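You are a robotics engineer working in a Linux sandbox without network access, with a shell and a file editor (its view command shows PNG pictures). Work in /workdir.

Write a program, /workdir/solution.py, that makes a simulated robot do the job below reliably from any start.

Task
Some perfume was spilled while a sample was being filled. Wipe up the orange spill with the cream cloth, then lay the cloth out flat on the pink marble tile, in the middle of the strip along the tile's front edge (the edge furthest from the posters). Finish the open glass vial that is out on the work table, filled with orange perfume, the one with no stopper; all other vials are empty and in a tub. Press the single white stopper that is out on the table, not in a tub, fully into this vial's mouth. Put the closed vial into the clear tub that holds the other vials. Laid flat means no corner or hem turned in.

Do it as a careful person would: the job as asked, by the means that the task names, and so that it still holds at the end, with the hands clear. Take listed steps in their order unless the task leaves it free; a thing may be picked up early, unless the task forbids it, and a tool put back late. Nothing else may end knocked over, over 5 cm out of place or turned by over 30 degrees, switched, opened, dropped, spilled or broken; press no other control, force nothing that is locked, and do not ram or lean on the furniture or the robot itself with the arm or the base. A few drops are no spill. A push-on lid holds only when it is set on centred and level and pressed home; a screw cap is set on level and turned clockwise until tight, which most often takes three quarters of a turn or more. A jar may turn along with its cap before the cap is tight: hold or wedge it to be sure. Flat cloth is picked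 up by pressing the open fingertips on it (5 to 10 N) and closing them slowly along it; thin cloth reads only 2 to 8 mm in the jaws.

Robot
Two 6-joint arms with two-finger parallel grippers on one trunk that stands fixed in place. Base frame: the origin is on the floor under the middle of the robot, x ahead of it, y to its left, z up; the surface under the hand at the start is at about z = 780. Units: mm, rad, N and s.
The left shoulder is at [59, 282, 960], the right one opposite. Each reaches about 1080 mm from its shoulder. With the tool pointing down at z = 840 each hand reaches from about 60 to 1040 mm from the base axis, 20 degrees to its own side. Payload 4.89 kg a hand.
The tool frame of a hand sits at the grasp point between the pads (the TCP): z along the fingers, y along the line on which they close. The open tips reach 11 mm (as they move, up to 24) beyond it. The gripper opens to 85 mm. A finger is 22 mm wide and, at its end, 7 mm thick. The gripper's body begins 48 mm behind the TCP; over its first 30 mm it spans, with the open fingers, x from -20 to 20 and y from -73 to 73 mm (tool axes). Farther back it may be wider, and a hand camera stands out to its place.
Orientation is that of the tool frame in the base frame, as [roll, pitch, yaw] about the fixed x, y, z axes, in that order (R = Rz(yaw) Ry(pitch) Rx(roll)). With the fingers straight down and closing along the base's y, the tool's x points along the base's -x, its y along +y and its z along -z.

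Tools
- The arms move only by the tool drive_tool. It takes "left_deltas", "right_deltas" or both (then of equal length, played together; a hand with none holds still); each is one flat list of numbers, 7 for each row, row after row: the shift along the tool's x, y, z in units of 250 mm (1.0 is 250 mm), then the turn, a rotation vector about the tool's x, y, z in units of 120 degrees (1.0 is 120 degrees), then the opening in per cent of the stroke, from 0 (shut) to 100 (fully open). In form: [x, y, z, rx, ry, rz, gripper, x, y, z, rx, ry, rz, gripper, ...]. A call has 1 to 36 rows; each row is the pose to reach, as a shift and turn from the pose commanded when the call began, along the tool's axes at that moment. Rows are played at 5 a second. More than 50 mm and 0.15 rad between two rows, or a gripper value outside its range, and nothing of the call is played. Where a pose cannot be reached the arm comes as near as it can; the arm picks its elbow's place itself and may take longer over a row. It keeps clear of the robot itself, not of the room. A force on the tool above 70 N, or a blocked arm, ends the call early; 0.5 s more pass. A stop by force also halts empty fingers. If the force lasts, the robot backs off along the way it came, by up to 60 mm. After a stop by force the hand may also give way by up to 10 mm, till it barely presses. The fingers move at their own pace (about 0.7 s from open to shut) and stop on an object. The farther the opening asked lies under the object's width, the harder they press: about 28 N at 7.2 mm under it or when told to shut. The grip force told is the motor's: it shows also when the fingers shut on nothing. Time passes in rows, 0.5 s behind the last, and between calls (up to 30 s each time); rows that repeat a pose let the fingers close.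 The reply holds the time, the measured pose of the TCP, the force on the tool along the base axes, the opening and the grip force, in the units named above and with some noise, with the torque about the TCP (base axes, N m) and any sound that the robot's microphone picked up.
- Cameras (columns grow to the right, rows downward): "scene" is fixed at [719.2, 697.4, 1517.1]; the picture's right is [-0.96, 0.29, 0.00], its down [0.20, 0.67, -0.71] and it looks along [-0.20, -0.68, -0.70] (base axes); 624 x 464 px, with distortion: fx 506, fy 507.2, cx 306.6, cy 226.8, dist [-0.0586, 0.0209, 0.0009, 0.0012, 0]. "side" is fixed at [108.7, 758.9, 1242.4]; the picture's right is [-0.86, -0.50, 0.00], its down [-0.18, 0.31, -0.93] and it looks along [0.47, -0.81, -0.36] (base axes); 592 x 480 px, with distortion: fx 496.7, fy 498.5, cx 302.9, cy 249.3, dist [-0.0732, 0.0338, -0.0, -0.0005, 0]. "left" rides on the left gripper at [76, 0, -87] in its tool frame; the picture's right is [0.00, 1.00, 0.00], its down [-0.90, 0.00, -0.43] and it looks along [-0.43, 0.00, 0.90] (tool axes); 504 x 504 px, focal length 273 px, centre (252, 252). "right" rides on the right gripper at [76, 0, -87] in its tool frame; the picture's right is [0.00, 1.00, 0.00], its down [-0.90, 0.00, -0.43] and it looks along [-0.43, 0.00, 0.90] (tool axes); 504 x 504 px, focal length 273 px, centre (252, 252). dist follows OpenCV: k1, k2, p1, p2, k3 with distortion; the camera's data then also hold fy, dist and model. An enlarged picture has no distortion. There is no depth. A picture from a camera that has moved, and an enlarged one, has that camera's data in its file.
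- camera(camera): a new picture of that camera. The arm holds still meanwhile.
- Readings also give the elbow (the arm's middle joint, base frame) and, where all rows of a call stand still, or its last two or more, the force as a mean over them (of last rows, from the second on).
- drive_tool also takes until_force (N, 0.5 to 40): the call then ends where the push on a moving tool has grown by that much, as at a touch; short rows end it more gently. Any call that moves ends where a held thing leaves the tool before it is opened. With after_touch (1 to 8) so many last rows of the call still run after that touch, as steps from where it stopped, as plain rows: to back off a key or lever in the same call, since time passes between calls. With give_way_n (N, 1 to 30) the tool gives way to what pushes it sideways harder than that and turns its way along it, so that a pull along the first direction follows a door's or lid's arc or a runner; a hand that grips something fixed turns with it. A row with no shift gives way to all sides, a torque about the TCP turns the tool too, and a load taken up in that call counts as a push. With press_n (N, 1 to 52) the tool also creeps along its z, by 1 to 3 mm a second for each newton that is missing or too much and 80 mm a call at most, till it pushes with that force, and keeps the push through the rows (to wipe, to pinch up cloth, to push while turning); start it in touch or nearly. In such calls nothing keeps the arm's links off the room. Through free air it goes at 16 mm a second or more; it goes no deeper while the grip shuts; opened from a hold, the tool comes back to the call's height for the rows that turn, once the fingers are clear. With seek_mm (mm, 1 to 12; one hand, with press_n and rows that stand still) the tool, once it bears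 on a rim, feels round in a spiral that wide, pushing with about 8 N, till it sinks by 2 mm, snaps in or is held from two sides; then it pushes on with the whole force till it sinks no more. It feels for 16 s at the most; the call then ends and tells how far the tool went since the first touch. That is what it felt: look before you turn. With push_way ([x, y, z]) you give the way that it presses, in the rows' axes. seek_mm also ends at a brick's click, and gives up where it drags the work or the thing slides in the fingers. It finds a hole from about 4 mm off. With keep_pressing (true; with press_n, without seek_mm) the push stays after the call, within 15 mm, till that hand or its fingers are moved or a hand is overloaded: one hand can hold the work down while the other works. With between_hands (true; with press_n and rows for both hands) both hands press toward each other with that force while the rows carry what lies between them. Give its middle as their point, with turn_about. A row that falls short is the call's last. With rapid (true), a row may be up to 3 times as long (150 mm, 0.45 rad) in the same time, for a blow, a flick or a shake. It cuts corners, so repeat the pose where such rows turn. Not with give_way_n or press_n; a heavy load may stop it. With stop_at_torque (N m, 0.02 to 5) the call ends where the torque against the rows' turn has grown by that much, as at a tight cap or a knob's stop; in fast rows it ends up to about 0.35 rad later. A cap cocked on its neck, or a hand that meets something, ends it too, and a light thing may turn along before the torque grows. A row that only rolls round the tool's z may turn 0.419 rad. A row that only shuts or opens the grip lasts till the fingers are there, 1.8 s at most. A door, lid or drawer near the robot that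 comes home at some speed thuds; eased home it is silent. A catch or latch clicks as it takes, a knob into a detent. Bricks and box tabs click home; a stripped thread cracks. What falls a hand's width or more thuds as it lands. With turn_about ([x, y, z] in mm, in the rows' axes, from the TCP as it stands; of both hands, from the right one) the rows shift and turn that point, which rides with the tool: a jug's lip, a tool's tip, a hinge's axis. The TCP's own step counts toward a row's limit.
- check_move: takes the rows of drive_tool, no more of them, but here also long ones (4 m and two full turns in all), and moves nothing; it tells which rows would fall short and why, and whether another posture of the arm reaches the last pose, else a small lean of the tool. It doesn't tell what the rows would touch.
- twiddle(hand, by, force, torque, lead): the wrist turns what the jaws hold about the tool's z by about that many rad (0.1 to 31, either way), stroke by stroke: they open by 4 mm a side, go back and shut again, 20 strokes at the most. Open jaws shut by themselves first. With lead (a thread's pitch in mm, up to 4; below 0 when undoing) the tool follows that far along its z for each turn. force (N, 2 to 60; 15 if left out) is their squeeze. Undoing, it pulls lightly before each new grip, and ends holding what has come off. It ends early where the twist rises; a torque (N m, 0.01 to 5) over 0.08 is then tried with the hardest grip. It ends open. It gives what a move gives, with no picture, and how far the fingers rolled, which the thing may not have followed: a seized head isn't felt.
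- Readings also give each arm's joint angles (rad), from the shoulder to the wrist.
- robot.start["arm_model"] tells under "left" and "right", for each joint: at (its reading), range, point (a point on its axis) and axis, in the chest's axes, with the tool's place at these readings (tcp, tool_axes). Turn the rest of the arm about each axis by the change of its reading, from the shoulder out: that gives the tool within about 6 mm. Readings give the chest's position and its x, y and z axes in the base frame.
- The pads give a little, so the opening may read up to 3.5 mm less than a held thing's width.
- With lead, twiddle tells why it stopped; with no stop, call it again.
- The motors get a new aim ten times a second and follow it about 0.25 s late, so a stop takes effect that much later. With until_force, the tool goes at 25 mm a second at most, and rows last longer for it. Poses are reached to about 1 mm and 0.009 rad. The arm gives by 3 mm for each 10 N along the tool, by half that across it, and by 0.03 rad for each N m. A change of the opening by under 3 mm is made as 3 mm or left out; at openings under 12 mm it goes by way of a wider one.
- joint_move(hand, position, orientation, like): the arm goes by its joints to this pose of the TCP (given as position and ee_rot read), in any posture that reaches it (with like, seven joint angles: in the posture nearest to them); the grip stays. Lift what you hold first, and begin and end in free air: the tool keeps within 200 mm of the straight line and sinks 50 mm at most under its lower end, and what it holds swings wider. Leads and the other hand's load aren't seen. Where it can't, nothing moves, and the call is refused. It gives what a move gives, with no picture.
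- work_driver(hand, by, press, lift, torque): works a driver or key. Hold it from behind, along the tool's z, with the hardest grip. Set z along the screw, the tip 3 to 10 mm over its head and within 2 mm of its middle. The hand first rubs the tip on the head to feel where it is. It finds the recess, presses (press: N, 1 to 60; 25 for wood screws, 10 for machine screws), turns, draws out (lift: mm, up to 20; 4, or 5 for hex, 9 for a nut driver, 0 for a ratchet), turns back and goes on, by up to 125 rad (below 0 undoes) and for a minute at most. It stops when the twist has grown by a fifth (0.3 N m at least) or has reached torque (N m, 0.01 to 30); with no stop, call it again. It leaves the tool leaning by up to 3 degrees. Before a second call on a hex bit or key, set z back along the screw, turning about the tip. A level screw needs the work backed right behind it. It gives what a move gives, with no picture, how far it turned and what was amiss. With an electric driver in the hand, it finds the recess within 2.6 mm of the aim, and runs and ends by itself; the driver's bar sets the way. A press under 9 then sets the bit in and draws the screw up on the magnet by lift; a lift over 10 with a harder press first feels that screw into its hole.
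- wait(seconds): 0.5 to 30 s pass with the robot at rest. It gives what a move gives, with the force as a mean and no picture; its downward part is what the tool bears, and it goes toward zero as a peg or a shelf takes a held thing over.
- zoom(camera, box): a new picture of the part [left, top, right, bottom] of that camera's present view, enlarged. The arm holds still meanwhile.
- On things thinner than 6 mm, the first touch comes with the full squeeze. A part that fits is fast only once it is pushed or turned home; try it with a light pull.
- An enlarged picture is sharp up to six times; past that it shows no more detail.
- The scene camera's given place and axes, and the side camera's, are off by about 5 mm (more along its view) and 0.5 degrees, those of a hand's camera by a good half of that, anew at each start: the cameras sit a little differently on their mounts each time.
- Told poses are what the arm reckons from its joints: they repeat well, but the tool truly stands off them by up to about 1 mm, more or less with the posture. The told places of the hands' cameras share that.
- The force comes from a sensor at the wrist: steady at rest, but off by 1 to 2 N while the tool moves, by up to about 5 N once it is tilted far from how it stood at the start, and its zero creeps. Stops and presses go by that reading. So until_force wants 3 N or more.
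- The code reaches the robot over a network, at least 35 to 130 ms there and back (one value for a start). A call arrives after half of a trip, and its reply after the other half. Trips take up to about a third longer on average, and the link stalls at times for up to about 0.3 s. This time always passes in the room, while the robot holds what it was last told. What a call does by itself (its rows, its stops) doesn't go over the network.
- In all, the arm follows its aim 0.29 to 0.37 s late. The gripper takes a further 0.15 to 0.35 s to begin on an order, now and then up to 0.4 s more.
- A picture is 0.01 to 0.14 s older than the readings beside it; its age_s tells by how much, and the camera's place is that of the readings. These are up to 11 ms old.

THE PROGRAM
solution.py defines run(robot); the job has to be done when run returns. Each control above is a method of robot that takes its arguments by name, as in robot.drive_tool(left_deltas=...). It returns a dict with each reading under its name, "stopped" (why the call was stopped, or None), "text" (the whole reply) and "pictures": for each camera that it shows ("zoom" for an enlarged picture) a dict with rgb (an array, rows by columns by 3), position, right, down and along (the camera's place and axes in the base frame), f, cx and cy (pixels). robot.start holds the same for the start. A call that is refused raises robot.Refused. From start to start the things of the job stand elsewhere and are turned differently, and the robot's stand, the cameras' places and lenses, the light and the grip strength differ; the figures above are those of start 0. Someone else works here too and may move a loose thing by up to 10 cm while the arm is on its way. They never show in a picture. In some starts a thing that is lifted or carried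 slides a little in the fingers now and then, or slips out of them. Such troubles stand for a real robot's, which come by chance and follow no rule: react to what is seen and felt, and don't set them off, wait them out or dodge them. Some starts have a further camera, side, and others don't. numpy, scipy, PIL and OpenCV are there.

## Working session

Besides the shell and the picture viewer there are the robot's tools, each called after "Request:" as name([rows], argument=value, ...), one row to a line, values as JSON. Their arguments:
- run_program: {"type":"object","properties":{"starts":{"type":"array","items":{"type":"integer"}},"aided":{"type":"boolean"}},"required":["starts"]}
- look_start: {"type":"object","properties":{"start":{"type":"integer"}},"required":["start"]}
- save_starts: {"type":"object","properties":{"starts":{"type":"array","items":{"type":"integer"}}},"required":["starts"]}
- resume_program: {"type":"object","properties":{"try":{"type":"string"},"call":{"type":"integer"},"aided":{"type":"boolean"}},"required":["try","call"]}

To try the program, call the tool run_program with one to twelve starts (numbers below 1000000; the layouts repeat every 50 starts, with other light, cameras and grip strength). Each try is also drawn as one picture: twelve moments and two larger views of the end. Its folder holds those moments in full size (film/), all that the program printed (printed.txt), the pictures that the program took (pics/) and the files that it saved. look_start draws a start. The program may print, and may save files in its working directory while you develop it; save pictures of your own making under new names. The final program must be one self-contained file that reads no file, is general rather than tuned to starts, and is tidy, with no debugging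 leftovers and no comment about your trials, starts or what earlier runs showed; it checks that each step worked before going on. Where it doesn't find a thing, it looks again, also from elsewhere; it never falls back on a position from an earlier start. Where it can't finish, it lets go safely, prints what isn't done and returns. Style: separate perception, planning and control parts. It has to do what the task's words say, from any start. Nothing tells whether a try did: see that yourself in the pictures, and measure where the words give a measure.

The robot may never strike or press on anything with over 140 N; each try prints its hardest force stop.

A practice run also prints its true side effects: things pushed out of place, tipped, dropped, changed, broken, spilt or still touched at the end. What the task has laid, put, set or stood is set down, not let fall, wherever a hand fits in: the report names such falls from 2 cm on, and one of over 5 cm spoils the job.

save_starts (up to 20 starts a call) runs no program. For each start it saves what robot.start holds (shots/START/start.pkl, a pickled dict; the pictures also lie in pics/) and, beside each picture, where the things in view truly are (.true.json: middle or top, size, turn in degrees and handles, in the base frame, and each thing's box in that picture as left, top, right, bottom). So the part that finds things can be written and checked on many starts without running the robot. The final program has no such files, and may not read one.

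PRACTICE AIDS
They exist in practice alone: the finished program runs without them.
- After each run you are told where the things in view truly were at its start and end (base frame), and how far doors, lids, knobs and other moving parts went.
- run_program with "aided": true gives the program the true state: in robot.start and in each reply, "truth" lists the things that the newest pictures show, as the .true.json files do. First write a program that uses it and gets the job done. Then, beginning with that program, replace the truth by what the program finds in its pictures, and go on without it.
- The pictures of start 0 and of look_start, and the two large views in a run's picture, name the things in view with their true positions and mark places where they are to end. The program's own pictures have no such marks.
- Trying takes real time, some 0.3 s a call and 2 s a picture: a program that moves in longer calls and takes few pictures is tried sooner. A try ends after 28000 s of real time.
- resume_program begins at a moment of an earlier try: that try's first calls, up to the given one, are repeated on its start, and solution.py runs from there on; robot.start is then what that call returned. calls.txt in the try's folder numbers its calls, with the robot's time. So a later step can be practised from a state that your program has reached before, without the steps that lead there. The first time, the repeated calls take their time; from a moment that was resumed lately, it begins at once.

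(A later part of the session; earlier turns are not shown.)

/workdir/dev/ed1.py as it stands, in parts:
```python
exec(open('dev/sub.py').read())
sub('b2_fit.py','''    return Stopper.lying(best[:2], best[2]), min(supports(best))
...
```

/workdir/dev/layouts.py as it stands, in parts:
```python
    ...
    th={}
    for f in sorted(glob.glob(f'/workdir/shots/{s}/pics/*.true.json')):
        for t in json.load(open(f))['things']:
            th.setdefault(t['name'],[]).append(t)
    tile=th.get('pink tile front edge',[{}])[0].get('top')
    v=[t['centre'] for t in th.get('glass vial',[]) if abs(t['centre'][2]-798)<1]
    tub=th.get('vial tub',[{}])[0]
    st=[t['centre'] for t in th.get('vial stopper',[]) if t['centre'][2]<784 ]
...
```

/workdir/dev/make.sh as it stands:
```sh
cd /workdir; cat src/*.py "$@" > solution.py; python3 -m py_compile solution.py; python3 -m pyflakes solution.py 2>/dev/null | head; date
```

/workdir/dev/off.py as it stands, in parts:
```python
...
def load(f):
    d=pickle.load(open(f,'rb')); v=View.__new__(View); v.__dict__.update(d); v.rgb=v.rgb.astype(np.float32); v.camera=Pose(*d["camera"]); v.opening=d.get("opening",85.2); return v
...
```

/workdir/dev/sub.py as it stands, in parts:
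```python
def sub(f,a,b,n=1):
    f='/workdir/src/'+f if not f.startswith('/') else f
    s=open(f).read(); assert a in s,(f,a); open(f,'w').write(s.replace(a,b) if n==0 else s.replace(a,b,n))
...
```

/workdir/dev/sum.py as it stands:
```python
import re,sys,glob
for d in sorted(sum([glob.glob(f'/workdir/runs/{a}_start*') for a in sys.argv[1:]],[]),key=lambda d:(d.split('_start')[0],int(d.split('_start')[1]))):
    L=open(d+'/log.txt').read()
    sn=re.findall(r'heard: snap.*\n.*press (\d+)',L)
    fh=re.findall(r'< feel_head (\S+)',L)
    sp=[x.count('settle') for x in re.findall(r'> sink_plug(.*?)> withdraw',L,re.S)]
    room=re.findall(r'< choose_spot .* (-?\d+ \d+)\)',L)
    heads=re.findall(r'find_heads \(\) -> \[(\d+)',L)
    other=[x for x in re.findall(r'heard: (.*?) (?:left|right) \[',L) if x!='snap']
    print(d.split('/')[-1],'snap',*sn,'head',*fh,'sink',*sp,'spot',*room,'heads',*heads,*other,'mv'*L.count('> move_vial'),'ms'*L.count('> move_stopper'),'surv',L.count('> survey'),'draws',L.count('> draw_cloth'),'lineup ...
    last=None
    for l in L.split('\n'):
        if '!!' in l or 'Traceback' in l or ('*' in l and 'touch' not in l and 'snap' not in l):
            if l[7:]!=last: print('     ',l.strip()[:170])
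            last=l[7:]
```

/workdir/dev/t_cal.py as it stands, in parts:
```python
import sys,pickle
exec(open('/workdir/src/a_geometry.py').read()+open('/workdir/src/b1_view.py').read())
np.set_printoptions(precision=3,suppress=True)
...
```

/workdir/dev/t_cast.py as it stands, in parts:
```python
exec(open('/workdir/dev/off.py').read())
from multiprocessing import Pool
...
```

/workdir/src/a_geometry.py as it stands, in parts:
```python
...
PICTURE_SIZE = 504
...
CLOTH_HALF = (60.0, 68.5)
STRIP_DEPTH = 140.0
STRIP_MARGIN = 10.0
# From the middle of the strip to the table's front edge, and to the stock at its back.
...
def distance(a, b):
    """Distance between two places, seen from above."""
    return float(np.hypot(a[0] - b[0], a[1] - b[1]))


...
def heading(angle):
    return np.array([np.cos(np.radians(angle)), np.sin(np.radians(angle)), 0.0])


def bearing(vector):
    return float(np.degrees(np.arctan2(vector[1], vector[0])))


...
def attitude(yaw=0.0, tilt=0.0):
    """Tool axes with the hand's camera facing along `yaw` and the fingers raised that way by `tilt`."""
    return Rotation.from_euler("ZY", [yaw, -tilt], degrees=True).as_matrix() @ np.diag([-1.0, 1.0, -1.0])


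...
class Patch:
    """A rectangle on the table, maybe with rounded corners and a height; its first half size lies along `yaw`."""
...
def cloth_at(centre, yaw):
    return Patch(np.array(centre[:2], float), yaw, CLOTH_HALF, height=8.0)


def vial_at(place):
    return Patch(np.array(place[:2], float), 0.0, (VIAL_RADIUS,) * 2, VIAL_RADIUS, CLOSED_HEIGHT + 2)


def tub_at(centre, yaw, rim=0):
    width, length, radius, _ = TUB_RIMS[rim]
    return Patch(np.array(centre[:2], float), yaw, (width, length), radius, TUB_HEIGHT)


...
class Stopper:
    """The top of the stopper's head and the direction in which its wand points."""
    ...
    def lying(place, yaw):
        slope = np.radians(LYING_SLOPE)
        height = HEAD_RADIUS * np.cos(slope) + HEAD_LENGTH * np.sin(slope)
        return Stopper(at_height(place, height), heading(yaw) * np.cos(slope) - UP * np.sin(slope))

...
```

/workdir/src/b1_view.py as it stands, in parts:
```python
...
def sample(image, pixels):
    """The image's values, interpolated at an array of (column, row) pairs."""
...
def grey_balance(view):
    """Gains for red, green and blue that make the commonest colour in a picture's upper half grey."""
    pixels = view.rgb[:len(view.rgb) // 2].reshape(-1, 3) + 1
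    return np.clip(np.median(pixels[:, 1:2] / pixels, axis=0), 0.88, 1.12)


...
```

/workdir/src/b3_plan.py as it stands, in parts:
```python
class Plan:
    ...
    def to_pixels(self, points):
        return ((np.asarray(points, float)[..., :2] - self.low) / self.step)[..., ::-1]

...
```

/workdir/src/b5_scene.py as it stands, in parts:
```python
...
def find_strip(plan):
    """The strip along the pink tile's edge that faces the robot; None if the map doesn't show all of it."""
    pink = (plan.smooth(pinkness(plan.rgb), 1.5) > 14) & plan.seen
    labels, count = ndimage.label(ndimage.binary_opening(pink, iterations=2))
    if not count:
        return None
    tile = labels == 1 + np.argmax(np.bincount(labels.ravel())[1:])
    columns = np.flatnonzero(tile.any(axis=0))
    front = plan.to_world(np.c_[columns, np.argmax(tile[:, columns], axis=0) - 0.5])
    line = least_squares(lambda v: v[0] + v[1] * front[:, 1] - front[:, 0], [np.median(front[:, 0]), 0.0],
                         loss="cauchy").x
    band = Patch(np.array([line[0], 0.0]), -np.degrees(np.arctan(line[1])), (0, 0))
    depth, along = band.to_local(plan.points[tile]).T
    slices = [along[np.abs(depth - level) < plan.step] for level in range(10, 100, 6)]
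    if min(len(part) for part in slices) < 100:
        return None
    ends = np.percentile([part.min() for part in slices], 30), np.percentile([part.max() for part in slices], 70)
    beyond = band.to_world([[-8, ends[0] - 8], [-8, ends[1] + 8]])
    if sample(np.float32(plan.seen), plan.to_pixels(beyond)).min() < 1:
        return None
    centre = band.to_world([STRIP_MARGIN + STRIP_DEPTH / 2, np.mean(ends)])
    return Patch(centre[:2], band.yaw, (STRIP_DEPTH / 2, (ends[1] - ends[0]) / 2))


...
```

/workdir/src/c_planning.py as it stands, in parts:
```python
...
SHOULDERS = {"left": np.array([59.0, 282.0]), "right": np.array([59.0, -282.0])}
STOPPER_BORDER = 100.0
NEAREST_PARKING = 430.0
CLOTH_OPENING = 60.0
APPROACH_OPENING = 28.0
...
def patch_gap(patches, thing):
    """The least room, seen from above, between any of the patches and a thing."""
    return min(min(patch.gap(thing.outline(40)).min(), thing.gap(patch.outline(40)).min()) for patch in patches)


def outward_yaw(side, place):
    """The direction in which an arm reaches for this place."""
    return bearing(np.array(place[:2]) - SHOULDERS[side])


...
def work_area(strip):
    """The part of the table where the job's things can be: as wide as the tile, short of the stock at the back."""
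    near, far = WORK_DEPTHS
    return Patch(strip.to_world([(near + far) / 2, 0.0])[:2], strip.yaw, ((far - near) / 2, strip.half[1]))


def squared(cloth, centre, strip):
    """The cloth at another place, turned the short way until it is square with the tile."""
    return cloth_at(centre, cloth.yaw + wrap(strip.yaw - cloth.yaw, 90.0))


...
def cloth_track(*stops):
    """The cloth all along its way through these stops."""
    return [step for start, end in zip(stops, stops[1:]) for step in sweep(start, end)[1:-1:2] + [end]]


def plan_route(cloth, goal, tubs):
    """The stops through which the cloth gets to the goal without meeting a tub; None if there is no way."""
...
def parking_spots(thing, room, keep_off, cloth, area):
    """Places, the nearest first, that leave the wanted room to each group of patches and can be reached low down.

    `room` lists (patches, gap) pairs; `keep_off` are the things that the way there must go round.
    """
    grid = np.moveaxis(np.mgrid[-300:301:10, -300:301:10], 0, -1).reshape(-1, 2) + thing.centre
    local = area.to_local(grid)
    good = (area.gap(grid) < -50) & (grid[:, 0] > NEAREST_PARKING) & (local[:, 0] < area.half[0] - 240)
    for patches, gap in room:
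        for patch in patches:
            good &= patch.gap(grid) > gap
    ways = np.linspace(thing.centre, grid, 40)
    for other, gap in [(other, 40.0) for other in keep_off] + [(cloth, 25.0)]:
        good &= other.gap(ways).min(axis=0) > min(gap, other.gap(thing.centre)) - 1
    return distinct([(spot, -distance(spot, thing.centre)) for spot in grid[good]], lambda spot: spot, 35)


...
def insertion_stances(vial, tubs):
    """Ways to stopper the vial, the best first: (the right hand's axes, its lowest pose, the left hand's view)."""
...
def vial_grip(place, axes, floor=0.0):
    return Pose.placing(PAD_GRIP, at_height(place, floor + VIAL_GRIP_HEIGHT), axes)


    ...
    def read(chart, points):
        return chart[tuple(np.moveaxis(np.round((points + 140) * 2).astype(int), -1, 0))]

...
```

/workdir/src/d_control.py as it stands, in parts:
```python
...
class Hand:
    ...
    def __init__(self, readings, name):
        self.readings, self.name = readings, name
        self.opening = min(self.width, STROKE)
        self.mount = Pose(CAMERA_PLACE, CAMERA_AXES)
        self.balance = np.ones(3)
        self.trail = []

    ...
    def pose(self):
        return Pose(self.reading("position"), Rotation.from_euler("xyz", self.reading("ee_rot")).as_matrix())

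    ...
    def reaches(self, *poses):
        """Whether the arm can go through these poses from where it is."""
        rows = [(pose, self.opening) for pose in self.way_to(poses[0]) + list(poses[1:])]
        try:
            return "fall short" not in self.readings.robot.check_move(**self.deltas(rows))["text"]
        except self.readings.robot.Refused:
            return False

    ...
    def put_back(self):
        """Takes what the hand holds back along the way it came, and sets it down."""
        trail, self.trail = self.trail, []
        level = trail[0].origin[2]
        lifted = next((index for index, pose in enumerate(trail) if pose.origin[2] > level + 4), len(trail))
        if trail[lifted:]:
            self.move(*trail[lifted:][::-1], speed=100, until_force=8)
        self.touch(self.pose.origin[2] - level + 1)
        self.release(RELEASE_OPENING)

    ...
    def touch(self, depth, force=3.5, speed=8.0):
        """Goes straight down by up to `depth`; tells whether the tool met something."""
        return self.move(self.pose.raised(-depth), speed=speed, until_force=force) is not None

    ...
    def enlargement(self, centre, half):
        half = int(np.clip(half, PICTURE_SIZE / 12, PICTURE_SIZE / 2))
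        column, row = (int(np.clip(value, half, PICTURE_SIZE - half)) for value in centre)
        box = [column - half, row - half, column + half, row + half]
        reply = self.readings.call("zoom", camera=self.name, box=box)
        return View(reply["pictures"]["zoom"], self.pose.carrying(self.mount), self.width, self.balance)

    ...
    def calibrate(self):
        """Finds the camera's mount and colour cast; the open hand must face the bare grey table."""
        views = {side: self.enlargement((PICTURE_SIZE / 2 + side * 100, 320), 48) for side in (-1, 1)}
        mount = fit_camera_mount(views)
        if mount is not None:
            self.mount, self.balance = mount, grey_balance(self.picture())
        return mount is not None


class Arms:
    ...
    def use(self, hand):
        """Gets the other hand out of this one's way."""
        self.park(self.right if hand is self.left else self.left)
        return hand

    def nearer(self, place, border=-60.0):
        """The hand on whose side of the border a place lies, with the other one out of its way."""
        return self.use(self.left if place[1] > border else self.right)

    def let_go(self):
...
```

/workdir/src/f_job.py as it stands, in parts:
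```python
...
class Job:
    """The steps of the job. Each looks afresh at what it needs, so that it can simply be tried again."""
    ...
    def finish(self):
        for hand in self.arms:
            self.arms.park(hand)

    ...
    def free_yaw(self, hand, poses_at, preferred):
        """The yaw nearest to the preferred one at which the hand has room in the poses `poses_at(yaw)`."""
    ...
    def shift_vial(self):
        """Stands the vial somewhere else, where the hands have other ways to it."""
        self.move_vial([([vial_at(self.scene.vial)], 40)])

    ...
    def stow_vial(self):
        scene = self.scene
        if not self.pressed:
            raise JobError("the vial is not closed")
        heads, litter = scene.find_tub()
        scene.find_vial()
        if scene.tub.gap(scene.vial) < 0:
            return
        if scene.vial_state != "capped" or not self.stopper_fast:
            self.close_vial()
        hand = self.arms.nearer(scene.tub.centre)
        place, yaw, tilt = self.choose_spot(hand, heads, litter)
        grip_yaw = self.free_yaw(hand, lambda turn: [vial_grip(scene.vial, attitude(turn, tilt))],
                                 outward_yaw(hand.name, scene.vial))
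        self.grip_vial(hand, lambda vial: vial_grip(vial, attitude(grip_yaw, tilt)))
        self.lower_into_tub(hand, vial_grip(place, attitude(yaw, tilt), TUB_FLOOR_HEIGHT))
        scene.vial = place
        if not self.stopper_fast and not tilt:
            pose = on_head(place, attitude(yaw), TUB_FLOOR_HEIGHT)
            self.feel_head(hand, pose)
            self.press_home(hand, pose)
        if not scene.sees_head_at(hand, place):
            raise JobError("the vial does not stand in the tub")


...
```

```bash
cd /workdir && python3 - <<'E'
exec(open('dev/sub.py').read())
sub('b1_view.py','axis=0), 0.88, 1.12)','axis=0), 0.8, 1.25)')
sub('d_control.py','''        views = {side: self.enlargement((PICTURE_SIZE / 2''','''        self.balance = np.ones(3)
        views = {side: self.enlargement((PICTURE_SIZE / 2''')
sub('a_geometry.py','STRIP_DEPTH = 140.0\n','TILE_WIDTH = 600.0\nSTRIP_DEPTH = 140.0\n')
sub('b5_scene.py','1.5) > 14) & plan.seen','1.5) > 12) & plan.seen')
sub('b5_scene.py','''    if sample(np.float32(plan.seen), plan.to_pixels(beyond)).min() < 1:
''','''    if sample(np.float32(plan.seen), plan.to_pixels(beyond)).min() < 1 or abs(ends[1] - ends[0] - TILE_WIDTH) > 25:
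''')
sub('d_control.py','''        self.touch(self.pose.origin[2] - level + 1)
''','''        if self.holding:
            self.touch(self.pose.origin[2] - level + 1)
''')
sub('d_control.py','''        """The hand on whose side of the border a place lies, with the other one out of its way."""
        return self.use(self.left if place[1] > border else self.right)
''','''        """The hand on whose side of the border a place lies, unless it is too near; the other one is parked."""
        own, other = (self.left, self.right) if place[1] > border else (self.right, self.left)
        return self.use(own if distance(place, SHOULDERS[own.name]) > LOW_REACH[0] else other)
''')
sub('c_planning.py','NEAREST_PARKING = 430.0\n','# From how near to how far from its shoulder a hand can work on the table.\nLOW_REACH = (260.0, 850.0)\nNEAREST_PARKING = 430.0\n')
sub('c_planning.py','''    for patches, gap in room:
''','''    for shoulder in SHOULDERS.values():
        good &= np.linalg.norm(grid - shoulder, axis=1) < LOW_REACH[1]
    for patches, gap in room:
''')
sub('c_planning.py','and can be reached low down.','and that both hands can reach.')
sub('f_job.py','''        grip_yaw = self.free_yaw(hand, lambda turn: [vial_grip(scene.vial, attitude(turn, tilt))],
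                                 outward_yaw(hand.name, scene.vial))
''','''        try:
            grip_yaw = self.free_yaw(hand, lambda turn: [vial_grip(scene.vial, attitude(turn, tilt))],
                                     outward_yaw(hand.name, scene.vial))
        except JobError:
            self.shift_vial()
            raise
''')
E
cat > dev/t_room.py <<'E'
exec(open('/workdir/dev/off.py').read())
from multiprocessing import Pool
def layout(s):
    th={}
    for f in sorted(glob.glob(f'/workdir/shots/{s}/pics/*.true.json')):
        for t in json.load(open(f))['things']: th.setdefault(t['name'],[]).append(t)
    e=np.array(th['pink tile front edge'][0]['top'][:2])
    v=np.array([t['centre'] for t in th['glass vial'] if abs(t['centre'][2]-798)<1][0][:2])
    tb=th['vial tub'][0]
    return e,v,tub_at(tb['top'][:2],tb['yaw'])
def check(e,v,tub):
    strip=Patch(e,0.0,(70,300)); area=work_area(strip)
    cloth=cloth_at(e+[124,15],-104.0+0); tubs=[tub,tub_at(e+[170,-224],105)]
    stopper=Stopper.lying(e+[-103,-104],163)
    spill=e+[-195,0]
    over=squared(cloth,spill+8*heading(bearing(spill-cloth.centre))[:2],strip)
    stops=plan_route(cloth,over,tubs)
    if stops is None: return 'no route'
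    track=cloth_track(cloth,*stops,squared(over,strip.centre,strip)); msg=''
    def spots(room,cloth):
        room=room+[(tubs,80),([stopper.patch],100),([cloth],40)]
        return parking_spots(vial_at(v),room,tubs+[stopper.patch],cloth,area)
    if patch_gap(track,vial_at(v))<15:
        sp=spots([(track,40)],cloth)
        if not sp: return 'no room (cloth way)'
        msg=f'moved {distance(sp[0],v):.0f}'; v=sp[0]
    laid=squared(over,strip.centre,strip)
    if not insertion_stances(v,tubs):
        sp=spots([([vial_at(v)],40)],laid)
        if not sp: return msg+' no room (stance)'
        msg+=f' shifted {distance(sp[0],v):.0f}'; v=sp[0]
        if not insertion_stances(v,tubs): msg+=' no stance'
    return msg
def rnd(k):
    g=np.random.default_rng(k); e,v,tub=L[k%50]
    while True:
        v=e+[g.uniform(-350,110),g.uniform(-140,280)]
        if tub.gap(v)>20 and cloth_at(e+[124,15],-104.).gap(v)>12 and distance(v,e+[-195,0])>50 and distance(v,e+[-120,-99])>35 and tub_at(e+[170,-224],105).gap(v)>20: break
    return k%50,e,v,tub.centre,check(e,v,tub)
L=[layout(s) for s in range(50)]
print([(s,check(*L[s])) for s in range(50) if check(*L[s])])
R=Pool(2).map(rnd,range(400))
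print(sum(bool(r[-1]) for r in R),'moved of',len(R))
for r in R:
    if 'no' in r[-1]: print(r[0],r[1],r[2]-r[1],r[3]-r[1],r[4])
E
time python3 dev/t_room.py; python3 dev/t_cast.py
```

```text
[(1, 'moved 40'), (6, 'moved 76'), (10, 'moved 103'), (13, 'moved 106'), (14, 'moved 130'), (15, 'moved 100'), (19, 'moved 95'), (22, 'moved 90'), (23, 'moved 139'), (24, 'moved 90'), (25, 'moved 91'), (27, 'moved 122'), (31, 'moved 28'), (32, 'moved 150'), (36, 'moved 135'), (39, 'moved 102'), (47, 'moved 120'), (48, 'moved 71'), (49, 'moved 50')]
134 moved of 400
108 gain red [0.85 0.95 0.97 1.   1.05 1.08 1.13] blue [0.92 0.93 0.95 0.99 1.02 1.05 1.1 ]
none []
width [597.   597.1  598.5  600.   601.19 601.57 601.63]
table95 R,tile10 R,table95 L,tile10 L
 [[-2.12 -0.74 -0.2   0.46  1.2   1.76  8.52]
 [28.31 29.12 30.35 32.39 34.13 35.76 36.83]
 [-1.28 -0.89 -0.51  0.46  1.41  1.98  2.89]
 [14.19 20.02 21.36 25.79 27.99 28.87 29.14]]
r/runs/021_start32 [0.99 1.02 1.04 0.98] [ 0.59 33.16  0.37 15.04] [678.8  -51.91] 598.499971743257
/runs/023_start732 [1.03 0.96 1.04 0.96] [ 1.14 31.59  0.63 14.19] [679.8  -51.92] 598.4220709547943
real	0m15.703s
user	0m25.504s
sys	0m1.023s
```

```bash
cd /workdir; bash dev/make.sh dev/prelude.py dev/log.py
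```

```text
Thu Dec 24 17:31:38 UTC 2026
```

Request:
run_program(starts=[85,104,293,314,337,495,543,689,736,750])

```text
start 85: the program ran to its end; ended at 744 s after 489 calls; force stops 0; side effects: none; picture: runs/033_start85/film.png
truly, at the start (base frame, mm): cleaning cloth middle [754.0, 65.0, 784.0], its own corners [[701.0, 141.0, 785.0], [673.0, 24.0, 783.0], [806.0, -10.0, 784.0], [833.0, 104.0, 786.0]], 98% lying open; pink tile front edge top [630.0, 50.0, 780.0], turned -90.0 degrees; glass vial middle [337.0, 105.0, 798.0], turned 126.0 degrees; vial tub top [742.0, 260.0, 782.0], turned 37.0 degrees; vial stopper middle [697.0, 304.0, 804.0], turned 81.0 degrees; vial stopper middle [730.0, 328.0, 804.0], turned 44.0 degrees; vial stopper middle [688.0, 273.0, 804.0], turned -168.0 degrees; vial stopper middle [723.0, 300.0, 804.0], turned 118.0 degrees; glass vial middle [697.0, 304.0, 800.0], turned 81.0 degrees; vial stopper middle [717.0, 282.0, 804.0], turned -131.0 degrees; glass vial middle [730.0, 328.0, 800.0], turned 44.0 degrees; vial stopper middle [743.0, 301.0, 804.0], turned 155.0 degrees; vial stopper middle [744.0, -171.0, 794.0], turned -130.0 degrees; vial stopper middle [744.0, -166.0, 789.0], turned -145.0 degrees; vial stopper middle [510.0, -49.0, 783.0], turned 54.0 degrees; vial stopper middle [745.0, -164.0, 785.0], turned -127.0 degrees
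truly, at the end (base frame, mm): cleaning cloth middle [628.0, 49.0, 783.0], its own corners [[558.0, 112.0, 785.0], [559.0, -11.0, 783.0], [697.0, -13.0, 784.0], [695.0, 108.0, 787.0]], 100% lying open; pink tile front edge top [630.0, 50.0, 780.0], turned -90.0 degrees; glass vial middle [290.0, 320.0, 798.0], turned 126.0 degrees; vial tub top [742.0, 260.0, 782.0], turned 37.0 degrees; vial stopper middle [290.0, 320.0, 804.0], turned 152.0 degrees
Not done: close the vial (the vial with the perfume was not found).
Not done: put the vial into the tub (the vial is not closed).

start 104: the program ran to its end; ended at 430 s after 313 calls; force stops 0; side effects: none; picture: runs/033_start104/film.png
truly, at the start (base frame, mm): cleaning cloth middle [754.0, 65.0, 784.0], its own corners [[701.0, 141.0, 785.0], [673.0, 24.0, 783.0], [806.0, -10.0, 784.0], [833.0, 104.0, 786.0]], 98% lying open; pink tile front edge top [630.0, 50.0, 780.0], turned -90.0 degrees; glass vial middle [332.0, 69.0, 798.0], turned -36.0 degrees; vial tub top [754.0, 270.0, 782.0], turned -110.0 degrees; vial stopper middle [699.0, 304.0, 804.0], turned 166.0 degrees; vial stopper middle [722.0, 321.0, 804.0], turned 92.0 degrees; vial stopper middle [684.0, 259.0, 804.0], turned 129.0 degrees; vial stopper middle [712.0, 278.0, 804.0], turned 55.0 degrees; glass vial middle [699.0, 304.0, 800.0], turned 166.0 degrees; vial stopper middle [747.0, 310.0, 804.0], turned 18.0 degrees; glass vial middle [722.0, 321.0, 800.0], turned 92.0 degrees; vial stopper middle [744.0, 279.0, 804.0], turned -19.0 degrees; glass vial middle [684.0, 259.0, 800.0], turned 129.0 degrees; glass vial middle [712.0, 278.0, 800.0], turned 55.0 degrees; vial stopper middle [765.0, 304.0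, 804.0], turned -56.0 degrees; vial stopper middle [510.0, -49.0, 783.0], turned 54.0 degrees
truly, at the end (base frame, mm): cleaning cloth middle [627.0, 50.0, 782.0], its own corners [[555.0, 112.0, 785.0], [559.0, -10.0, 783.0], [696.0, -10.0, 784.0], [693.0, 110.0, 787.0]], 100% lying open; pink tile front edge top [630.0, 50.0, 780.0], turned -90.0 degrees; glass vial middle [697.0, 267.0, 800.0], turned 13.0 degrees; vial tub top [754.0, 270.0, 782.0], turned -110.0 degrees

start 293: the program ran to its end; ended at 374 s after 235 calls; force stops 0; side effects: none; picture: runs/033_start293/film.png
truly, at the start (base frame, mm): cleaning cloth middle [754.0, 15.0, 784.0], its own corners [[701.0, 91.0, 785.0], [673.0, -26.0, 783.0], [806.0, -60.0, 784.0], [833.0, 54.0, 786.0]], 98% lying open; pink tile front edge top [630.0, 0.0, 780.0], turned -90.0 degrees; glass vial middle [299.0, 116.0, 798.0], turned 158.0 degrees; vial tub top [690.0, 188.0, 782.0], turned -69.0 degrees; vial stopper middle [632.0, 205.0, 804.0], turned 133.0 degrees; vial stopper middle [658.0, 214.0, 804.0], turned 59.0 degrees; vial stopper middle [676.0, 221.0, 804.0], turned -15.0 degrees; vial stopper middle [626.0, 178.0, 804.0], turned -153.0 degrees; vial stopper middle [698.0, 228.0, 804.0], turned -163.0 degrees; glass vial middle [632.0, 205.0, 800.0], turned 133.0 degrees; vial stopper middle [676.0, 188.0, 804.0], turned 22.0 degrees; vial stopper middle [718.0, 236.0, 804.0], turned 86.0 degrees; glass vial middle [658.0, 214.0, 800.0], turned 59.0 degrees; vial stopper middle [697.0, 197.0, 804.0], turned -126.0 degrees; vial stopper middle [653.0, 166.0, 804.0], turned 96.0 degrees; glass vial middle [676.0, 221.0, 800.0], turned -15.0 degrees
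truly, at the end (base frame, mm): cleaning cloth middle [626.0, -2.0, 782.0], its own corners [[555.0, 61.0, 785.0], [558.0, -62.0, 783.0], [695.0, -62.0, 784.0], [692.0, 58.0, 787.0]], 100% lying open; pink tile front edge top [630.0, 0.0, 780.0], turned -90.0 degrees; glass vial middle [649.0, 149.0, 800.0], turned -126.0 degrees; vial tub top [690.0, 188.0, 782.0], turned -69.0 degrees

start 314: the program ran to its end; ended at 555 s after 398 calls; force stops 0; side effects: none; picture: runs/033_start314/film.png
truly, at the start (base frame, mm): cleaning cloth middle [854.0, -35.0, 784.0], its own corners [[801.0, 41.0, 785.0], [773.0, -76.0, 783.0], [906.0, -110.0, 784.0], [933.0, 4.0, 786.0]], 98% lying open; pink tile front edge top [730.0, -50.0, 780.0], turned -90.0 degrees; glass vial middle [755.0, 2.0, 798.0], turned 147.0 degrees; vial tub top [807.0, 139.0, 782.0], turned -88.0 degrees; vial stopper middle [610.0, -149.0, 783.0], turned 54.0 degrees; vial stopper middle [844.0, -271.0, 794.0], turned -130.0 degrees; vial stopper middle [845.0, -264.0, 785.0], turned -127.0 degrees; vial stopper middle [844.0, -266.0, 789.0], turned -145.0 degrees; vial stopper middle [845.0, -275.0, 788.0], turned -4.0 degrees; vial stopper middle [850.0, -262.0, 788.0], turned -173.0 degrees; vial stopper middle [865.0, -289.0, 798.0], turned -152.0 degrees; vial stopper middle [856.0, -306.0, 788.0], turned -111.0 degrees; vial stopper middle [863.0, -262.0, 788.0], turned -118.0 degrees; vial stopper middle [855.0, -281.0, 787.0], turned -123.0 degrees; vial stopper middle [855.0, -254.0, 794.0], turned -103.0 degrees; vial stopper middle [852.0, -270.0, 791.0], turned -58.0 degrees
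truly, at the end (base frame, mm): cleaning cloth middle [728.0, -50.0, 782.0], its own corners [[657.0, 12.0, 785.0], [659.0, -110.0, 783.0], [797.0, -111.0, 784.0], [794.0, 9.0, 787.0]], 100% lying open; pink tile front edge top [730.0, -50.0, 780.0], turned -90.0 degrees; glass vial middle [624.0, -285.0, 798.0], turned 149.0 degrees; vial tub top [807.0, 139.0, 782.0], turned -88.0 degrees; vial stopper middle [624.0, -285.0, 803.0], turned 33.0 degrees
Not done: put the vial into the tub (the hand has no room round the vial).

start 337: the program ran to its end; ended at 410 s after 270 calls; force stops 0; side effects: none; picture: runs/033_start337/film.png
truly, at the start (base frame, mm): cleaning cloth middle [854.0, 15.0, 784.0], its own corners [[801.0, 91.0, 785.0], [773.0, -26.0, 783.0], [906.0, -60.0, 784.0], [933.0, 54.0, 786.0]], 98% lying open; pink tile front edge top [730.0, 0.0, 780.0], turned -90.0 degrees; glass vial middle [404.0, 136.0, 798.0], turned 91.0 degrees; vial tub top [977.0, 223.0, 782.0], turned 162.0 degrees; vial stopper middle [610.0, -99.0, 783.0], turned 54.0 degrees; vial stopper middle [844.0, -221.0, 794.0], turned -130.0 degrees; vial stopper middle [845.0, -214.0, 785.0], turned -127.0 degrees; vial stopper middle [929.0, 173.0, 804.0], turned 169.0 degrees; vial stopper middle [844.0, -216.0, 789.0], turned -145.0 degrees; vial stopper middle [850.0, -212.0, 788.0], turned -173.0 degrees; vial stopper middle [943.0, 243.0, 804.0], turned 179.0 degrees; vial stopper middle [845.0, -225.0, 788.0], turned -4.0 degrees; vial stopper middle [943.0, 199.0, 804.0], turned -80.0 degrees; vial stopper middle [863.0, -212.0, 788.0], turned -118.0 degrees
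truly, at the end (base frame, mm): cleaning cloth middle [728.0, 0.0, 782.0], its own corners [[656.0, 62.0, 785.0], [660.0, -60.0, 783.0], [797.0, -60.0, 784.0], [793.0, 60.0, 787.0]], 100% lying open; pink tile front edge top [730.0, 0.0, 780.0], turned -90.0 degrees; glass vial middle [974.0, 279.0, 800.0], turned 73.0 degrees; vial tub top [977.0, 223.0, 782.0], turned 162.0 degrees

start 495: the program ran to its end; ended at 344 s after 216 calls; force stops 0; side effects: none; picture: runs/033_start495/film.png
truly, at the start (base frame, mm): cleaning cloth middle [754.0, -35.0, 784.0], its own corners [[701.0, 41.0, 785.0], [673.0, -76.0, 783.0], [806.0, -110.0, 784.0], [833.0, 4.0, 786.0]], 98% lying open; pink tile front edge top [630.0, -50.0, 780.0], turned -90.0 degrees; glass vial middle [407.0, 151.0, 798.0], turned -173.0 degrees; vial tub top [641.0, 164.0, 782.0], turned 7.0 degrees; vial stopper middle [601.0, 203.0, 804.0], turned 162.0 degrees; vial stopper middle [604.0, 181.0, 804.0], turned -87.0 degrees; vial stopper middle [624.0, 224.0, 804.0], turned 51.0 degrees; vial stopper middle [605.0, 158.0, 804.0], turned 61.0 degrees; vial stopper middle [630.0, 196.0, 804.0], turned -161.0 degrees; vial stopper middle [645.0, 208.0, 804.0], turned 88.0 degrees; vial stopper middle [633.0, 173.0, 804.0], turned -50.0 degrees; vial stopper middle [608.0, 139.0, 804.0], turned 135.0 degrees; glass vial middle [604.0, 181.0, 800.0], turned -87.0 degrees; vial stopper middle [649.0, 185.0, 804.0], turned -124.0 degrees; glass vial middle [624.0, 224.0, 800.0], turned 51.0 degrees; vial stopper middle [665.0, 229.0, 804.0], turned 14.0 degrees
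truly, at the end (base frame, mm): cleaning cloth middle [628.0, -50.0, 782.0], its own corners [[557.0, 12.0, 785.0], [560.0, -110.0, 783.0], [697.0, -111.0, 784.0], [694.0, 9.0, 787.0]], 100% lying open; pink tile front edge top [630.0, -50.0, 780.0], turned -90.0 degrees; glass vial middle [668.0, 115.0, 800.0], turned -165.0 degrees; vial tub top [641.0, 164.0, 782.0], turned 7.0 degrees

start 543: the program ran to its end; ended at 397 s after 250 calls; force stops 0; side effects: none; picture: runs/033_start543/film.png
truly, at the start (base frame, mm): cleaning cloth middle [754.0, 15.0, 784.0], its own corners [[701.0, 91.0, 785.0], [673.0, -26.0, 783.0], [806.0, -60.0, 784.0], [833.0, 54.0, 786.0]], 98% lying open; pink tile front edge top [630.0, 0.0, 780.0], turned -90.0 degrees; glass vial middle [299.0, 116.0, 798.0], turned 158.0 degrees; vial tub top [690.0, 188.0, 782.0], turned -69.0 degrees; vial stopper middle [510.0, -99.0, 783.0], turned 54.0 degrees; vial stopper middle [632.0, 205.0, 804.0], turned 133.0 degrees; vial stopper middle [626.0, 178.0, 804.0], turned -153.0 degrees; vial stopper middle [658.0, 214.0, 804.0], turned 59.0 degrees; vial stopper middle [653.0, 166.0, 804.0], turned 96.0 degrees; vial stopper middle [676.0, 221.0, 804.0], turned -15.0 degrees; glass vial middle [632.0, 205.0, 800.0], turned 133.0 degrees; glass vial middle [626.0, 178.0, 800.0], turned -153.0 degrees; vial stopper middle [644.0, 133.0, 804.0], turned 170.0 degrees; vial stopper middle [676.0, 188.0, 804.0], turned 22.0 degrees; vial stopper middle [744.0, -221.0, 794.0], turned -130.0 degrees; glass vial middle [658.0, 214.0, 800.0], turned 59.0 degrees
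truly, at the end (base frame, mm): cleaning cloth middle [627.0, 1.0, 782.0], its own corners [[556.0, 64.0, 785.0], [558.0, -59.0, 783.0], [695.0, -60.0, 784.0], [694.0, 60.0, 787.0]], 100% lying open; pink tile front edge top [630.0, 0.0, 780.0], turned -90.0 degrees; glass vial middle [648.0, 148.0, 800.0], turned -104.0 degrees; vial tub top [690.0, 188.0, 782.0], turned -69.0 degrees

start 689: the program ran to its end; ended at 359 s after 231 calls; force stops 0; side effects: none; picture: runs/033_start689/film.png
truly, at the start (base frame, mm): cleaning cloth middle [754.0, 15.0, 784.0], its own corners [[701.0, 91.0, 785.0], [673.0, -26.0, 783.0], [806.0, -60.0, 784.0], [833.0, 54.0, 786.0]], 98% lying open; pink tile front edge top [630.0, 0.0, 780.0], turned -90.0 degrees; glass vial middle [661.0, -4.0, 798.0], turned 109.0 degrees; vial tub top [882.0, 204.0, 782.0], turned 174.0 degrees; vial stopper middle [510.0, -99.0, 783.0], turned 54.0 degrees; vial stopper middle [845.0, 217.0, 804.0], turned -169.0 degrees; vial stopper middle [854.0, 269.0, 804.0], turned 53.0 degrees; glass vial middle [845.0, 217.0, 800.0], turned -169.0 degrees; vial stopper middle [845.0, 145.0, 804.0], turned -179.0 degrees; vial stopper middle [853.0, 174.0, 804.0], turned -68.0 degrees; vial stopper middle [866.0, 204.0, 804.0], turned 154.0 degrees; glass vial middle [854.0, 269.0, 800.0], turned 53.0 degrees; vial stopper middle [870.0, 184.0, 804.0], turned 43.0 degrees; glass vial middle [845.0, 145.0, 800.0], turned -179.0 degrees; glass vial middle [853.0, 174.0, 800.0], turned -68.0 degrees; vial stopper middle [880.0, 246.0, 804.0], turned -21.0 degrees
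truly, at the end (base frame, mm): cleaning cloth middle [628.0, -1.0, 782.0], its own corners [[557.0, 61.0, 785.0], [560.0, -61.0, 783.0], [697.0, -62.0, 784.0], [694.0, 59.0, 787.0]], 100% lying open; pink tile front edge top [630.0, 0.0, 780.0], turned -90.0 degrees; glass vial middle [867.0, 257.0, 800.0], turned 94.0 degrees; vial tub top [882.0, 204.0, 782.0], turned 174.0 degrees

start 736: the program ran to its end; ended at 439 s after 266 calls; force stops 0; side effects: none; picture: runs/033_start736/film.png
truly, at the start (base frame, mm): cleaning cloth middle [754.0, -35.0, 784.0], its own corners [[701.0, 41.0, 785.0], [673.0, -76.0, 783.0], [806.0, -110.0, 784.0], [833.0, 4.0, 786.0]], 98% lying open; pink tile front edge top [630.0, -50.0, 780.0], turned -90.0 degrees; glass vial middle [527.0, -80.0, 798.0], turned -167.0 degrees; vial tub top [712.0, 170.0, 782.0], turned -96.0 degrees; vial stopper middle [647.0, 141.0, 804.0], turned 144.0 degrees; vial stopper middle [651.0, 189.0, 804.0], turned -180.0 degrees; vial stopper middle [669.0, 167.0, 804.0], turned 69.0 degrees; vial stopper middle [668.0, 211.0, 804.0], turned 106.0 degrees; glass vial middle [647.0, 141.0, 800.0], turned 144.0 degrees; glass vial middle [651.0, 189.0, 800.0], turned -180.0 degrees; vial stopper middle [700.0, 176.0, 804.0], turned -5.0 degrees; vial stopper middle [699.0, 132.0, 804.0], turned -79.0 degrees; vial stopper middle [695.0, 207.0, 804.0], turned 32.0 degrees; glass vial middle [669.0, 167.0, 800.0], turned 69.0 degrees; vial stopper middle [712.0, 154.0, 804.0], turned -116.0 degrees; glass vial middle [668.0, 211.0, 800.0], turned 106.0 degrees
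truly, at the end (base frame, mm): cleaning cloth middle [626.0, -50.0, 782.0], its own corners [[555.0, 13.0, 785.0], [558.0, -110.0, 783.0], [695.0, -111.0, 784.0], [693.0, 9.0, 787.0]], 100% lying open; pink tile front edge top [630.0, -50.0, 780.0], turned -90.0 degrees; glass vial middle [657.0, 154.0, 800.0], turned -64.0 degrees; vial tub top [712.0, 170.0, 782.0], turned -96.0 degrees

start 750: the program ran to its end; ended at 357 s after 225 calls; force stops 0; side effects: none; picture: runs/033_start750/film.png
truly, at the start (base frame, mm): cleaning cloth middle [754.0, 65.0, 784.0], its own corners [[701.0, 141.0, 785.0], [673.0, 24.0, 783.0], [806.0, -10.0, 784.0], [833.0, 104.0, 786.0]], 98% lying open; pink tile front edge top [630.0, 50.0, 780.0], turned -90.0 degrees; glass vial middle [573.0, 324.0, 798.0], turned 55.0 degrees; vial tub top [793.0, 249.0, 782.0], turned 62.0 degrees; vial stopper middle [510.0, -49.0, 783.0], turned 54.0 degrees; vial stopper middle [733.0, 269.0, 804.0], turned 106.0 degrees; vial stopper middle [753.0, 305.0, 804.0], turned 69.0 degrees; vial stopper middle [744.0, -171.0, 794.0], turned -130.0 degrees; glass vial middle [733.0, 269.0, 800.0], turned 106.0 degrees; vial stopper middle [759.0, 277.0, 804.0], turned 143.0 degrees; vial stopper middle [745.0, -164.0, 785.0], turned -127.0 degrees; glass vial middle [753.0, 305.0, 800.0], turned 69.0 degrees; vial stopper middle [739.0, 238.0, 804.0], turned -143.0 degrees; vial stopper middle [744.0, -166.0, 789.0], turned -145.0 degrees; vial stopper middle [750.0, -162.0, 788.0], turned -173.0 degrees; vial stopper middle [761.0, 258.0, 804.0], turned -106.0 degrees
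truly, at the end (base frame, mm): cleaning cloth middle [627.0, 51.0, 782.0], its own corners [[556.0, 113.0, 785.0], [558.0, -9.0, 783.0], [695.0, -10.0, 784.0], [693.0, 110.0, 787.0]], 100% lying open; pink tile front edge top [630.0, 50.0, 780.0], turned -90.0 degrees; glass vial middle [849.0, 243.0, 800.0], turned 87.0 degrees; vial tub top [793.0, 249.0, 782.0], turned 62.0 degrees
```

```bash
cd /workdir && python3 dev/sum.py 033 | cut -c1-200; sed -n '/> withdraw/,$p' runs/033_start85/log.txt | grep -v refine_tub | head -24 | cut -c1-170; grep -n "stopped\|free_yaw\|shift" runs/033_start314/log.txt | tail -22 | cut -c1-150
cat > dev/e_reach.py <<'E'

def run(robot):
    job = Job(robot); job.finish()
    for hand in job.arms:
        print(hand.name)
        for x in range(250, 1001, 50):
            row = ''
            for y in range(-350, 351, 50):
                o = outward_yaw(hand.name, (x, y))
                n = sum(hand.reaches(vial_grip((x, y), attitude(o + t))) for t in (0, 60, -60))
                row += f'{n:5d}'
            print(x, row)
E
bash dev/make.sh dev/e_reach.py
```

```text
033_start85 snap head sink 1 spot heads mv  surv 13 draws 2 lineups 1 ['153.65']
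      59.4 !! INJECT vial placed at (290, 320)
      85.0 !! INJECT fresh start
      191.3 !! free_yaw the hand has no room round the vial
      374.9 !! close_vial the vial with the perfume was not found
      589.8 !! free_yaw the hand has no room round the vial
      731.0 !! close_vial the vial with the perfume was not found
      731.0 !! stow_vial the vial is not closed
033_start104 snap 18 head 1.26 sink 1 spot 35 0 heads 18 mv  surv 2 draws 2 lineups 2 ['46.41']
      65.9 !! INJECT vial placed at (285, 225)
      89.0 !! INJECT fresh start
      266.7 !! free_yaw the hand has no room round the vial
033_start293 snap 18 head 0.56 sink 1 spot 75 0 heads 18   surv 2 draws 2 lineups 1 ['41.93']
      62.3 !! INJECT vial placed at (350, 270)
      89.0 !! INJECT fresh start
      205.7     * stopped in row 3 (right hand): the held thing left the tool  right [668.9  -0.4 826.1] [ 0.6 -0.2 -0.4] w 60.00
033_start314 snap 18 head 0.76 sink 1 spot 55 0 55 0 55 0 55 0 55 0 heads 18 18 18 18 18 mvmvmvmvmv  surv 2 draws 2 lineups 1 ['67.86']
      62.1 !! INJECT vial placed at (835, -150)
      84.8 !! INJECT fresh start
      289.9 !! free_yaw the hand has no room round the vial
033_start337 snap 18 head 0.56 sink 1 spot -55 8 -55 8 heads 18 18 mv  surv 2 draws 2 lineups 1 ['48.56']
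      58.5 !! INJECT vial placed at (835, -150)
      87.4 !! INJECT fresh start
      291.8 !! free_yaw the hand has no room round the vial
033_start495 snap 18 head 0.26 sink 1 spot -30 0 heads 18   surv 2 draws 2 lineups 1 ['42.62']
      60.7 !! INJECT vial placed at (260, 130)
      84.2 !! INJECT fresh start
033_start543 snap 18 head 0.56 sink 1 spot 75 0 heads 18 mv  surv 1 draws 2 lineups 4 ['33.88']
      223.6 !! INJECT shifted
      255.3 !! set_stopper the stopper could not be lined up with the vial
033_start689 snap 18 head 0.56 sink 1 spot -40 0 heads 18   surv 2 draws 2 lineups 2 ['41.75']
      61.1 !! INJECT vial placed at (330, 180)
      95.7 !! INJECT fresh start
033_start736 snap 18 head 0.96 sink 1 spot 50 0 heads 18 mv  surv 3 draws 2 lineups 1 ['48.07']
      51.8 !! INJECT vial placed at (300, -250)
      73.8 !! look_round the robot refused a move: row 1 steps farther than a row can; nothing moved
033_start750 snap 18 head 0.46 sink 1 spot 25 0 heads 18   surv 2 draws 2 lineups 1 ['41.32']
      59.0 !! INJECT vial placed at (400, 250)
      89.0 !! INJECT fresh start
      198.4     * stopped in row 3 (right hand): the held thing left the tool  right [668.3  50.  825.6] [ 0.6  0.  -0.7] w 58.40
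 237.7 > withdraw
 249.2     refine_lying_stopper (V47) -> (S([291.31 318.84 786.48],[ 0.65  0.75 -0.15]) 0.00)
 249.2     refine_vial (V47) -> ([289.83 319.26] 0.20)
 249.2 > survey
 274.1     find_tubs () -> (P(741.7,259.6,36.7) P(801.1,-175.8,105.1))
 287.7     refine_lying_stopper (V54) -> (S([288.07 319.95 786.48],[ 0.68  0.72 -0.15]) 0.00)
 287.7     refine_vial (V54) -> ([290.27 319.99] 0.20)
 287.7 > survey
 312.2     find_tubs () -> (P(741.7,259.5,36.7) P(800.9,-171.6,105.0))
 325.7     refine_lying_stopper (V61) -> (S([289.93 319.15 786.48],[ 0.65  0.74 -0.15]) 0.00)
 325.7     refine_vial (V61) -> ([290.55 319.81] 0.18)
 325.7 > survey
 350.4     find_tubs () -> (P(801.4,-171.9,104.8) P(741.8,259.5,36.8))
 365.9     refine_lying_stopper (V68) -> (S([291.29 318.85 786.48],[ 0.64  0.75 -0.15]) 0.00)
 365.9     refine_vial (V68) -> ([289.65 319.51] 0.19)
 374.9     refine_lying_stopper (V69) -> (S([785.69 323.32 786.48],[-0.71  0.68 -0.15]) 0.00)
 374.9     refine_vial (V69) -> ([775.73 359.68] 0.18)
 374.9 !! close_vial the vial with the perfume was not found
 374.9 > close_vial
 384.1     refine_lying_stopper (V70) -> (S([290.71 318.72 786.48],[ 0.65  0.74 -0.15]) 0.00)
 384.1     refine_vial (V70) -> ([289.58 319.21] 0.19)
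 384.1 > survey
 408.7     find_tubs () -> (P(800.0,-171.4,104.9) P(741.8,259.5,36.7))
 423.0     refine_lying_stopper (V77) -> (S([290.15 320.02 786.48],[ 0.68  0.72 -0.15]) 0.00)
155: 350.3 > free_yaw
156: 350.3 !! free_yaw the hand has no room round the vial
157: 350.3 > shift_vial
162: 357.9 > free_yaw
163: 357.9 < free_yaw -53.13
183: 408.1 > free_yaw
184: 408.1 !! free_yaw the hand has no room round the vial
185: 408.1 > shift_vial
190: 415.8 > free_yaw
191: 415.8 < free_yaw -36.87
211: 463.4 > free_yaw
212: 463.4 !! free_yaw the hand has no room round the vial
213: 463.4 > shift_vial
218: 470.7 > free_yaw
219: 470.7 < free_yaw -53.13
226: 485.4     * stopped in row 4 (right hand): touch  right [ 665.3 -257.   815.8] [-1.  -0.5  0.4] w 11.20
240: 518.3 > free_yaw
241: 518.3 !! free_yaw the hand has no room round the vial
242: 518.3 > shift_vial
247: 525.2 > free_yaw
248: 525.2 < free_yaw -53.13
255: 540.5     * stopped in row 4 (right hand): touch  right [ 624.7 -285.9  815.9] [-0.2 -0.6  0.2] w 11.20
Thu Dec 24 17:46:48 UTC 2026
```

Request:
run_program(starts=[0], aided=true)

```text
start 0: the program ran to its end; ended at 140 s after 1442 calls; force stops 0; side effects: none; picture: runs/034_start0/film.png
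truly, at the start (base frame, mm): cleaning cloth middle [754.0, 65.0, 784.0], its own corners [[701.0, 141.0, 785.0], [673.0, 24.0, 783.0], [806.0, -10.0, 784.0], [833.0, 104.0, 786.0]], 98% lying open; pink tile front edge top [630.0, 50.0, 780.0], turned -90.0 degrees; glass vial middle [573.0, 324.0, 798.0], turned 55.0 degrees; vial tub top [793.0, 249.0, 782.0], turned 62.0 degrees; vial stopper middle [510.0, -49.0, 783.0], turned 54.0 degrees; vial stopper middle [744.0, -170.0, 794.0], turned -130.0 degrees; vial stopper middle [745.0, -164.0, 785.0], turned -127.0 degrees; vial stopper middle [744.0, -166.0, 789.0], turned -145.0 degrees; vial stopper middle [750.0, -162.0, 788.0], turned -173.0 degrees; vial stopper middle [763.0, -162.0, 788.0], turned -118.0 degrees; vial stopper middle [755.0, -154.0, 794.0], turned -103.0 degrees; vial stopper middle [765.0, -189.0, 798.0], turned -152.0 degrees; vial stopper middle [745.0, -175.0, 788.0], turned -4.0 degrees; vial stopper middle [752.0, -170.0, 791.0], turned -58.0 degrees; vial stopper middle [775.0, -152.0, 797.0], turned 11.0 degrees; cotton bud middle [775.0, -179.0, 802.0], turned -138.0 degrees
truly, at the end (base frame, mm): cleaning cloth middle [754.0, 65.0, 784.0], its own corners [[701.0, 141.0, 785.0], [673.0, 24.0, 783.0], [806.0, -10.0, 784.0], [833.0, 104.0, 786.0]], 98% lying open; pink tile front edge top [630.0, 50.0, 780.0], turned -90.0 degrees; glass vial middle [573.0, 324.0, 798.0], turned 55.0 degrees; vial tub top [793.0, 249.0, 782.0], turned 62.0 degrees
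3    0    0
300     0    1    2    3    3    3    3    3    3    3    3    3    3    3    3
350     3    3    3    3    3    3    3    3    3    3    3    3    3    3    3
400     3    3    3    3    3    3    3    3    3    3    3    3    3    3    3
450     3    3    3    3    3    3    3    3    3    3    3    3    3    3    3
500     3    3    3    3    3    3    3    3    3    3    3    3    3    3    3
550     0    3    3    3    3    3    3    3    3    3    3    3    3    3    3
600     0    3    3    3    3    3    3    3    3    3    3    3    3    3    3
650     0    0    3    3    3    3    3    3    3    3    3    3    3    3    3
700     0    0    0    3    3    3    3    3    3    3    3    3    3    3    3
750     0    0    0    0    3    3    3    3    3    3    3    3    3    3    3
800     0    0    0    0    0    3    3    3    3    3    3    3    3    3    3
850     0    0    0    0    0    0    0    3    3    3    3    3    3    3    3
900     0    0    0    0    0    0    0    0    0    3    3    3    3    3    3
950     0    0    0    0    0    0    0    0    0    0    0    0    0    3    3
1000     0    0    0    0    0    0    0    0    0    0    0    0    0    0    0
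right
250     0    0    3    3    3    3    3    3    3    3    3    3    0    0    0
300     3    3    3    3    3    3    3    3    3    3    3    3    2    1    0
350     3    3    3    3    3    3    3    3    3    3    3    3    3    3    3
400     3    3    3    3    3    3    3    3    3    3    3    3    3    3    3
450     3    3    3    3    3    3    3    3    3    3    3    3    3    3    3
500     3    3    3    3    3    3    3    3    3    3    3    3    3    3    3
550     3    3    3    3    3    3    3    3    3    3    3    3    3    3    0
600     3    3    3    3    3    3    3    3    3    3    3    3    3    3    0
650     3    3    3    3    3    3    3    3    3    3    3    3    3    0    0
700     3    3    3    3    3    3    3    3    3    3    3    3    0    0    0
750     3    3    3    3    3    3    3    3    3    3    3    0    0    0    0
800     3    3    3    3    3    3    3    3    3    3    0    0    0    0    0
850     3    3    3    3    3    3    3    3    0    0    0    0    0    0    0
900     3    3    3    3    3    3    0    0    0    0    0    0    0    0    0
950     3    3    0    0    0    0    0    0    0    0    0    0    0    0    0
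1000     0    0    0    0    0    0    0    0    0    0    0    0    0    0    0
```

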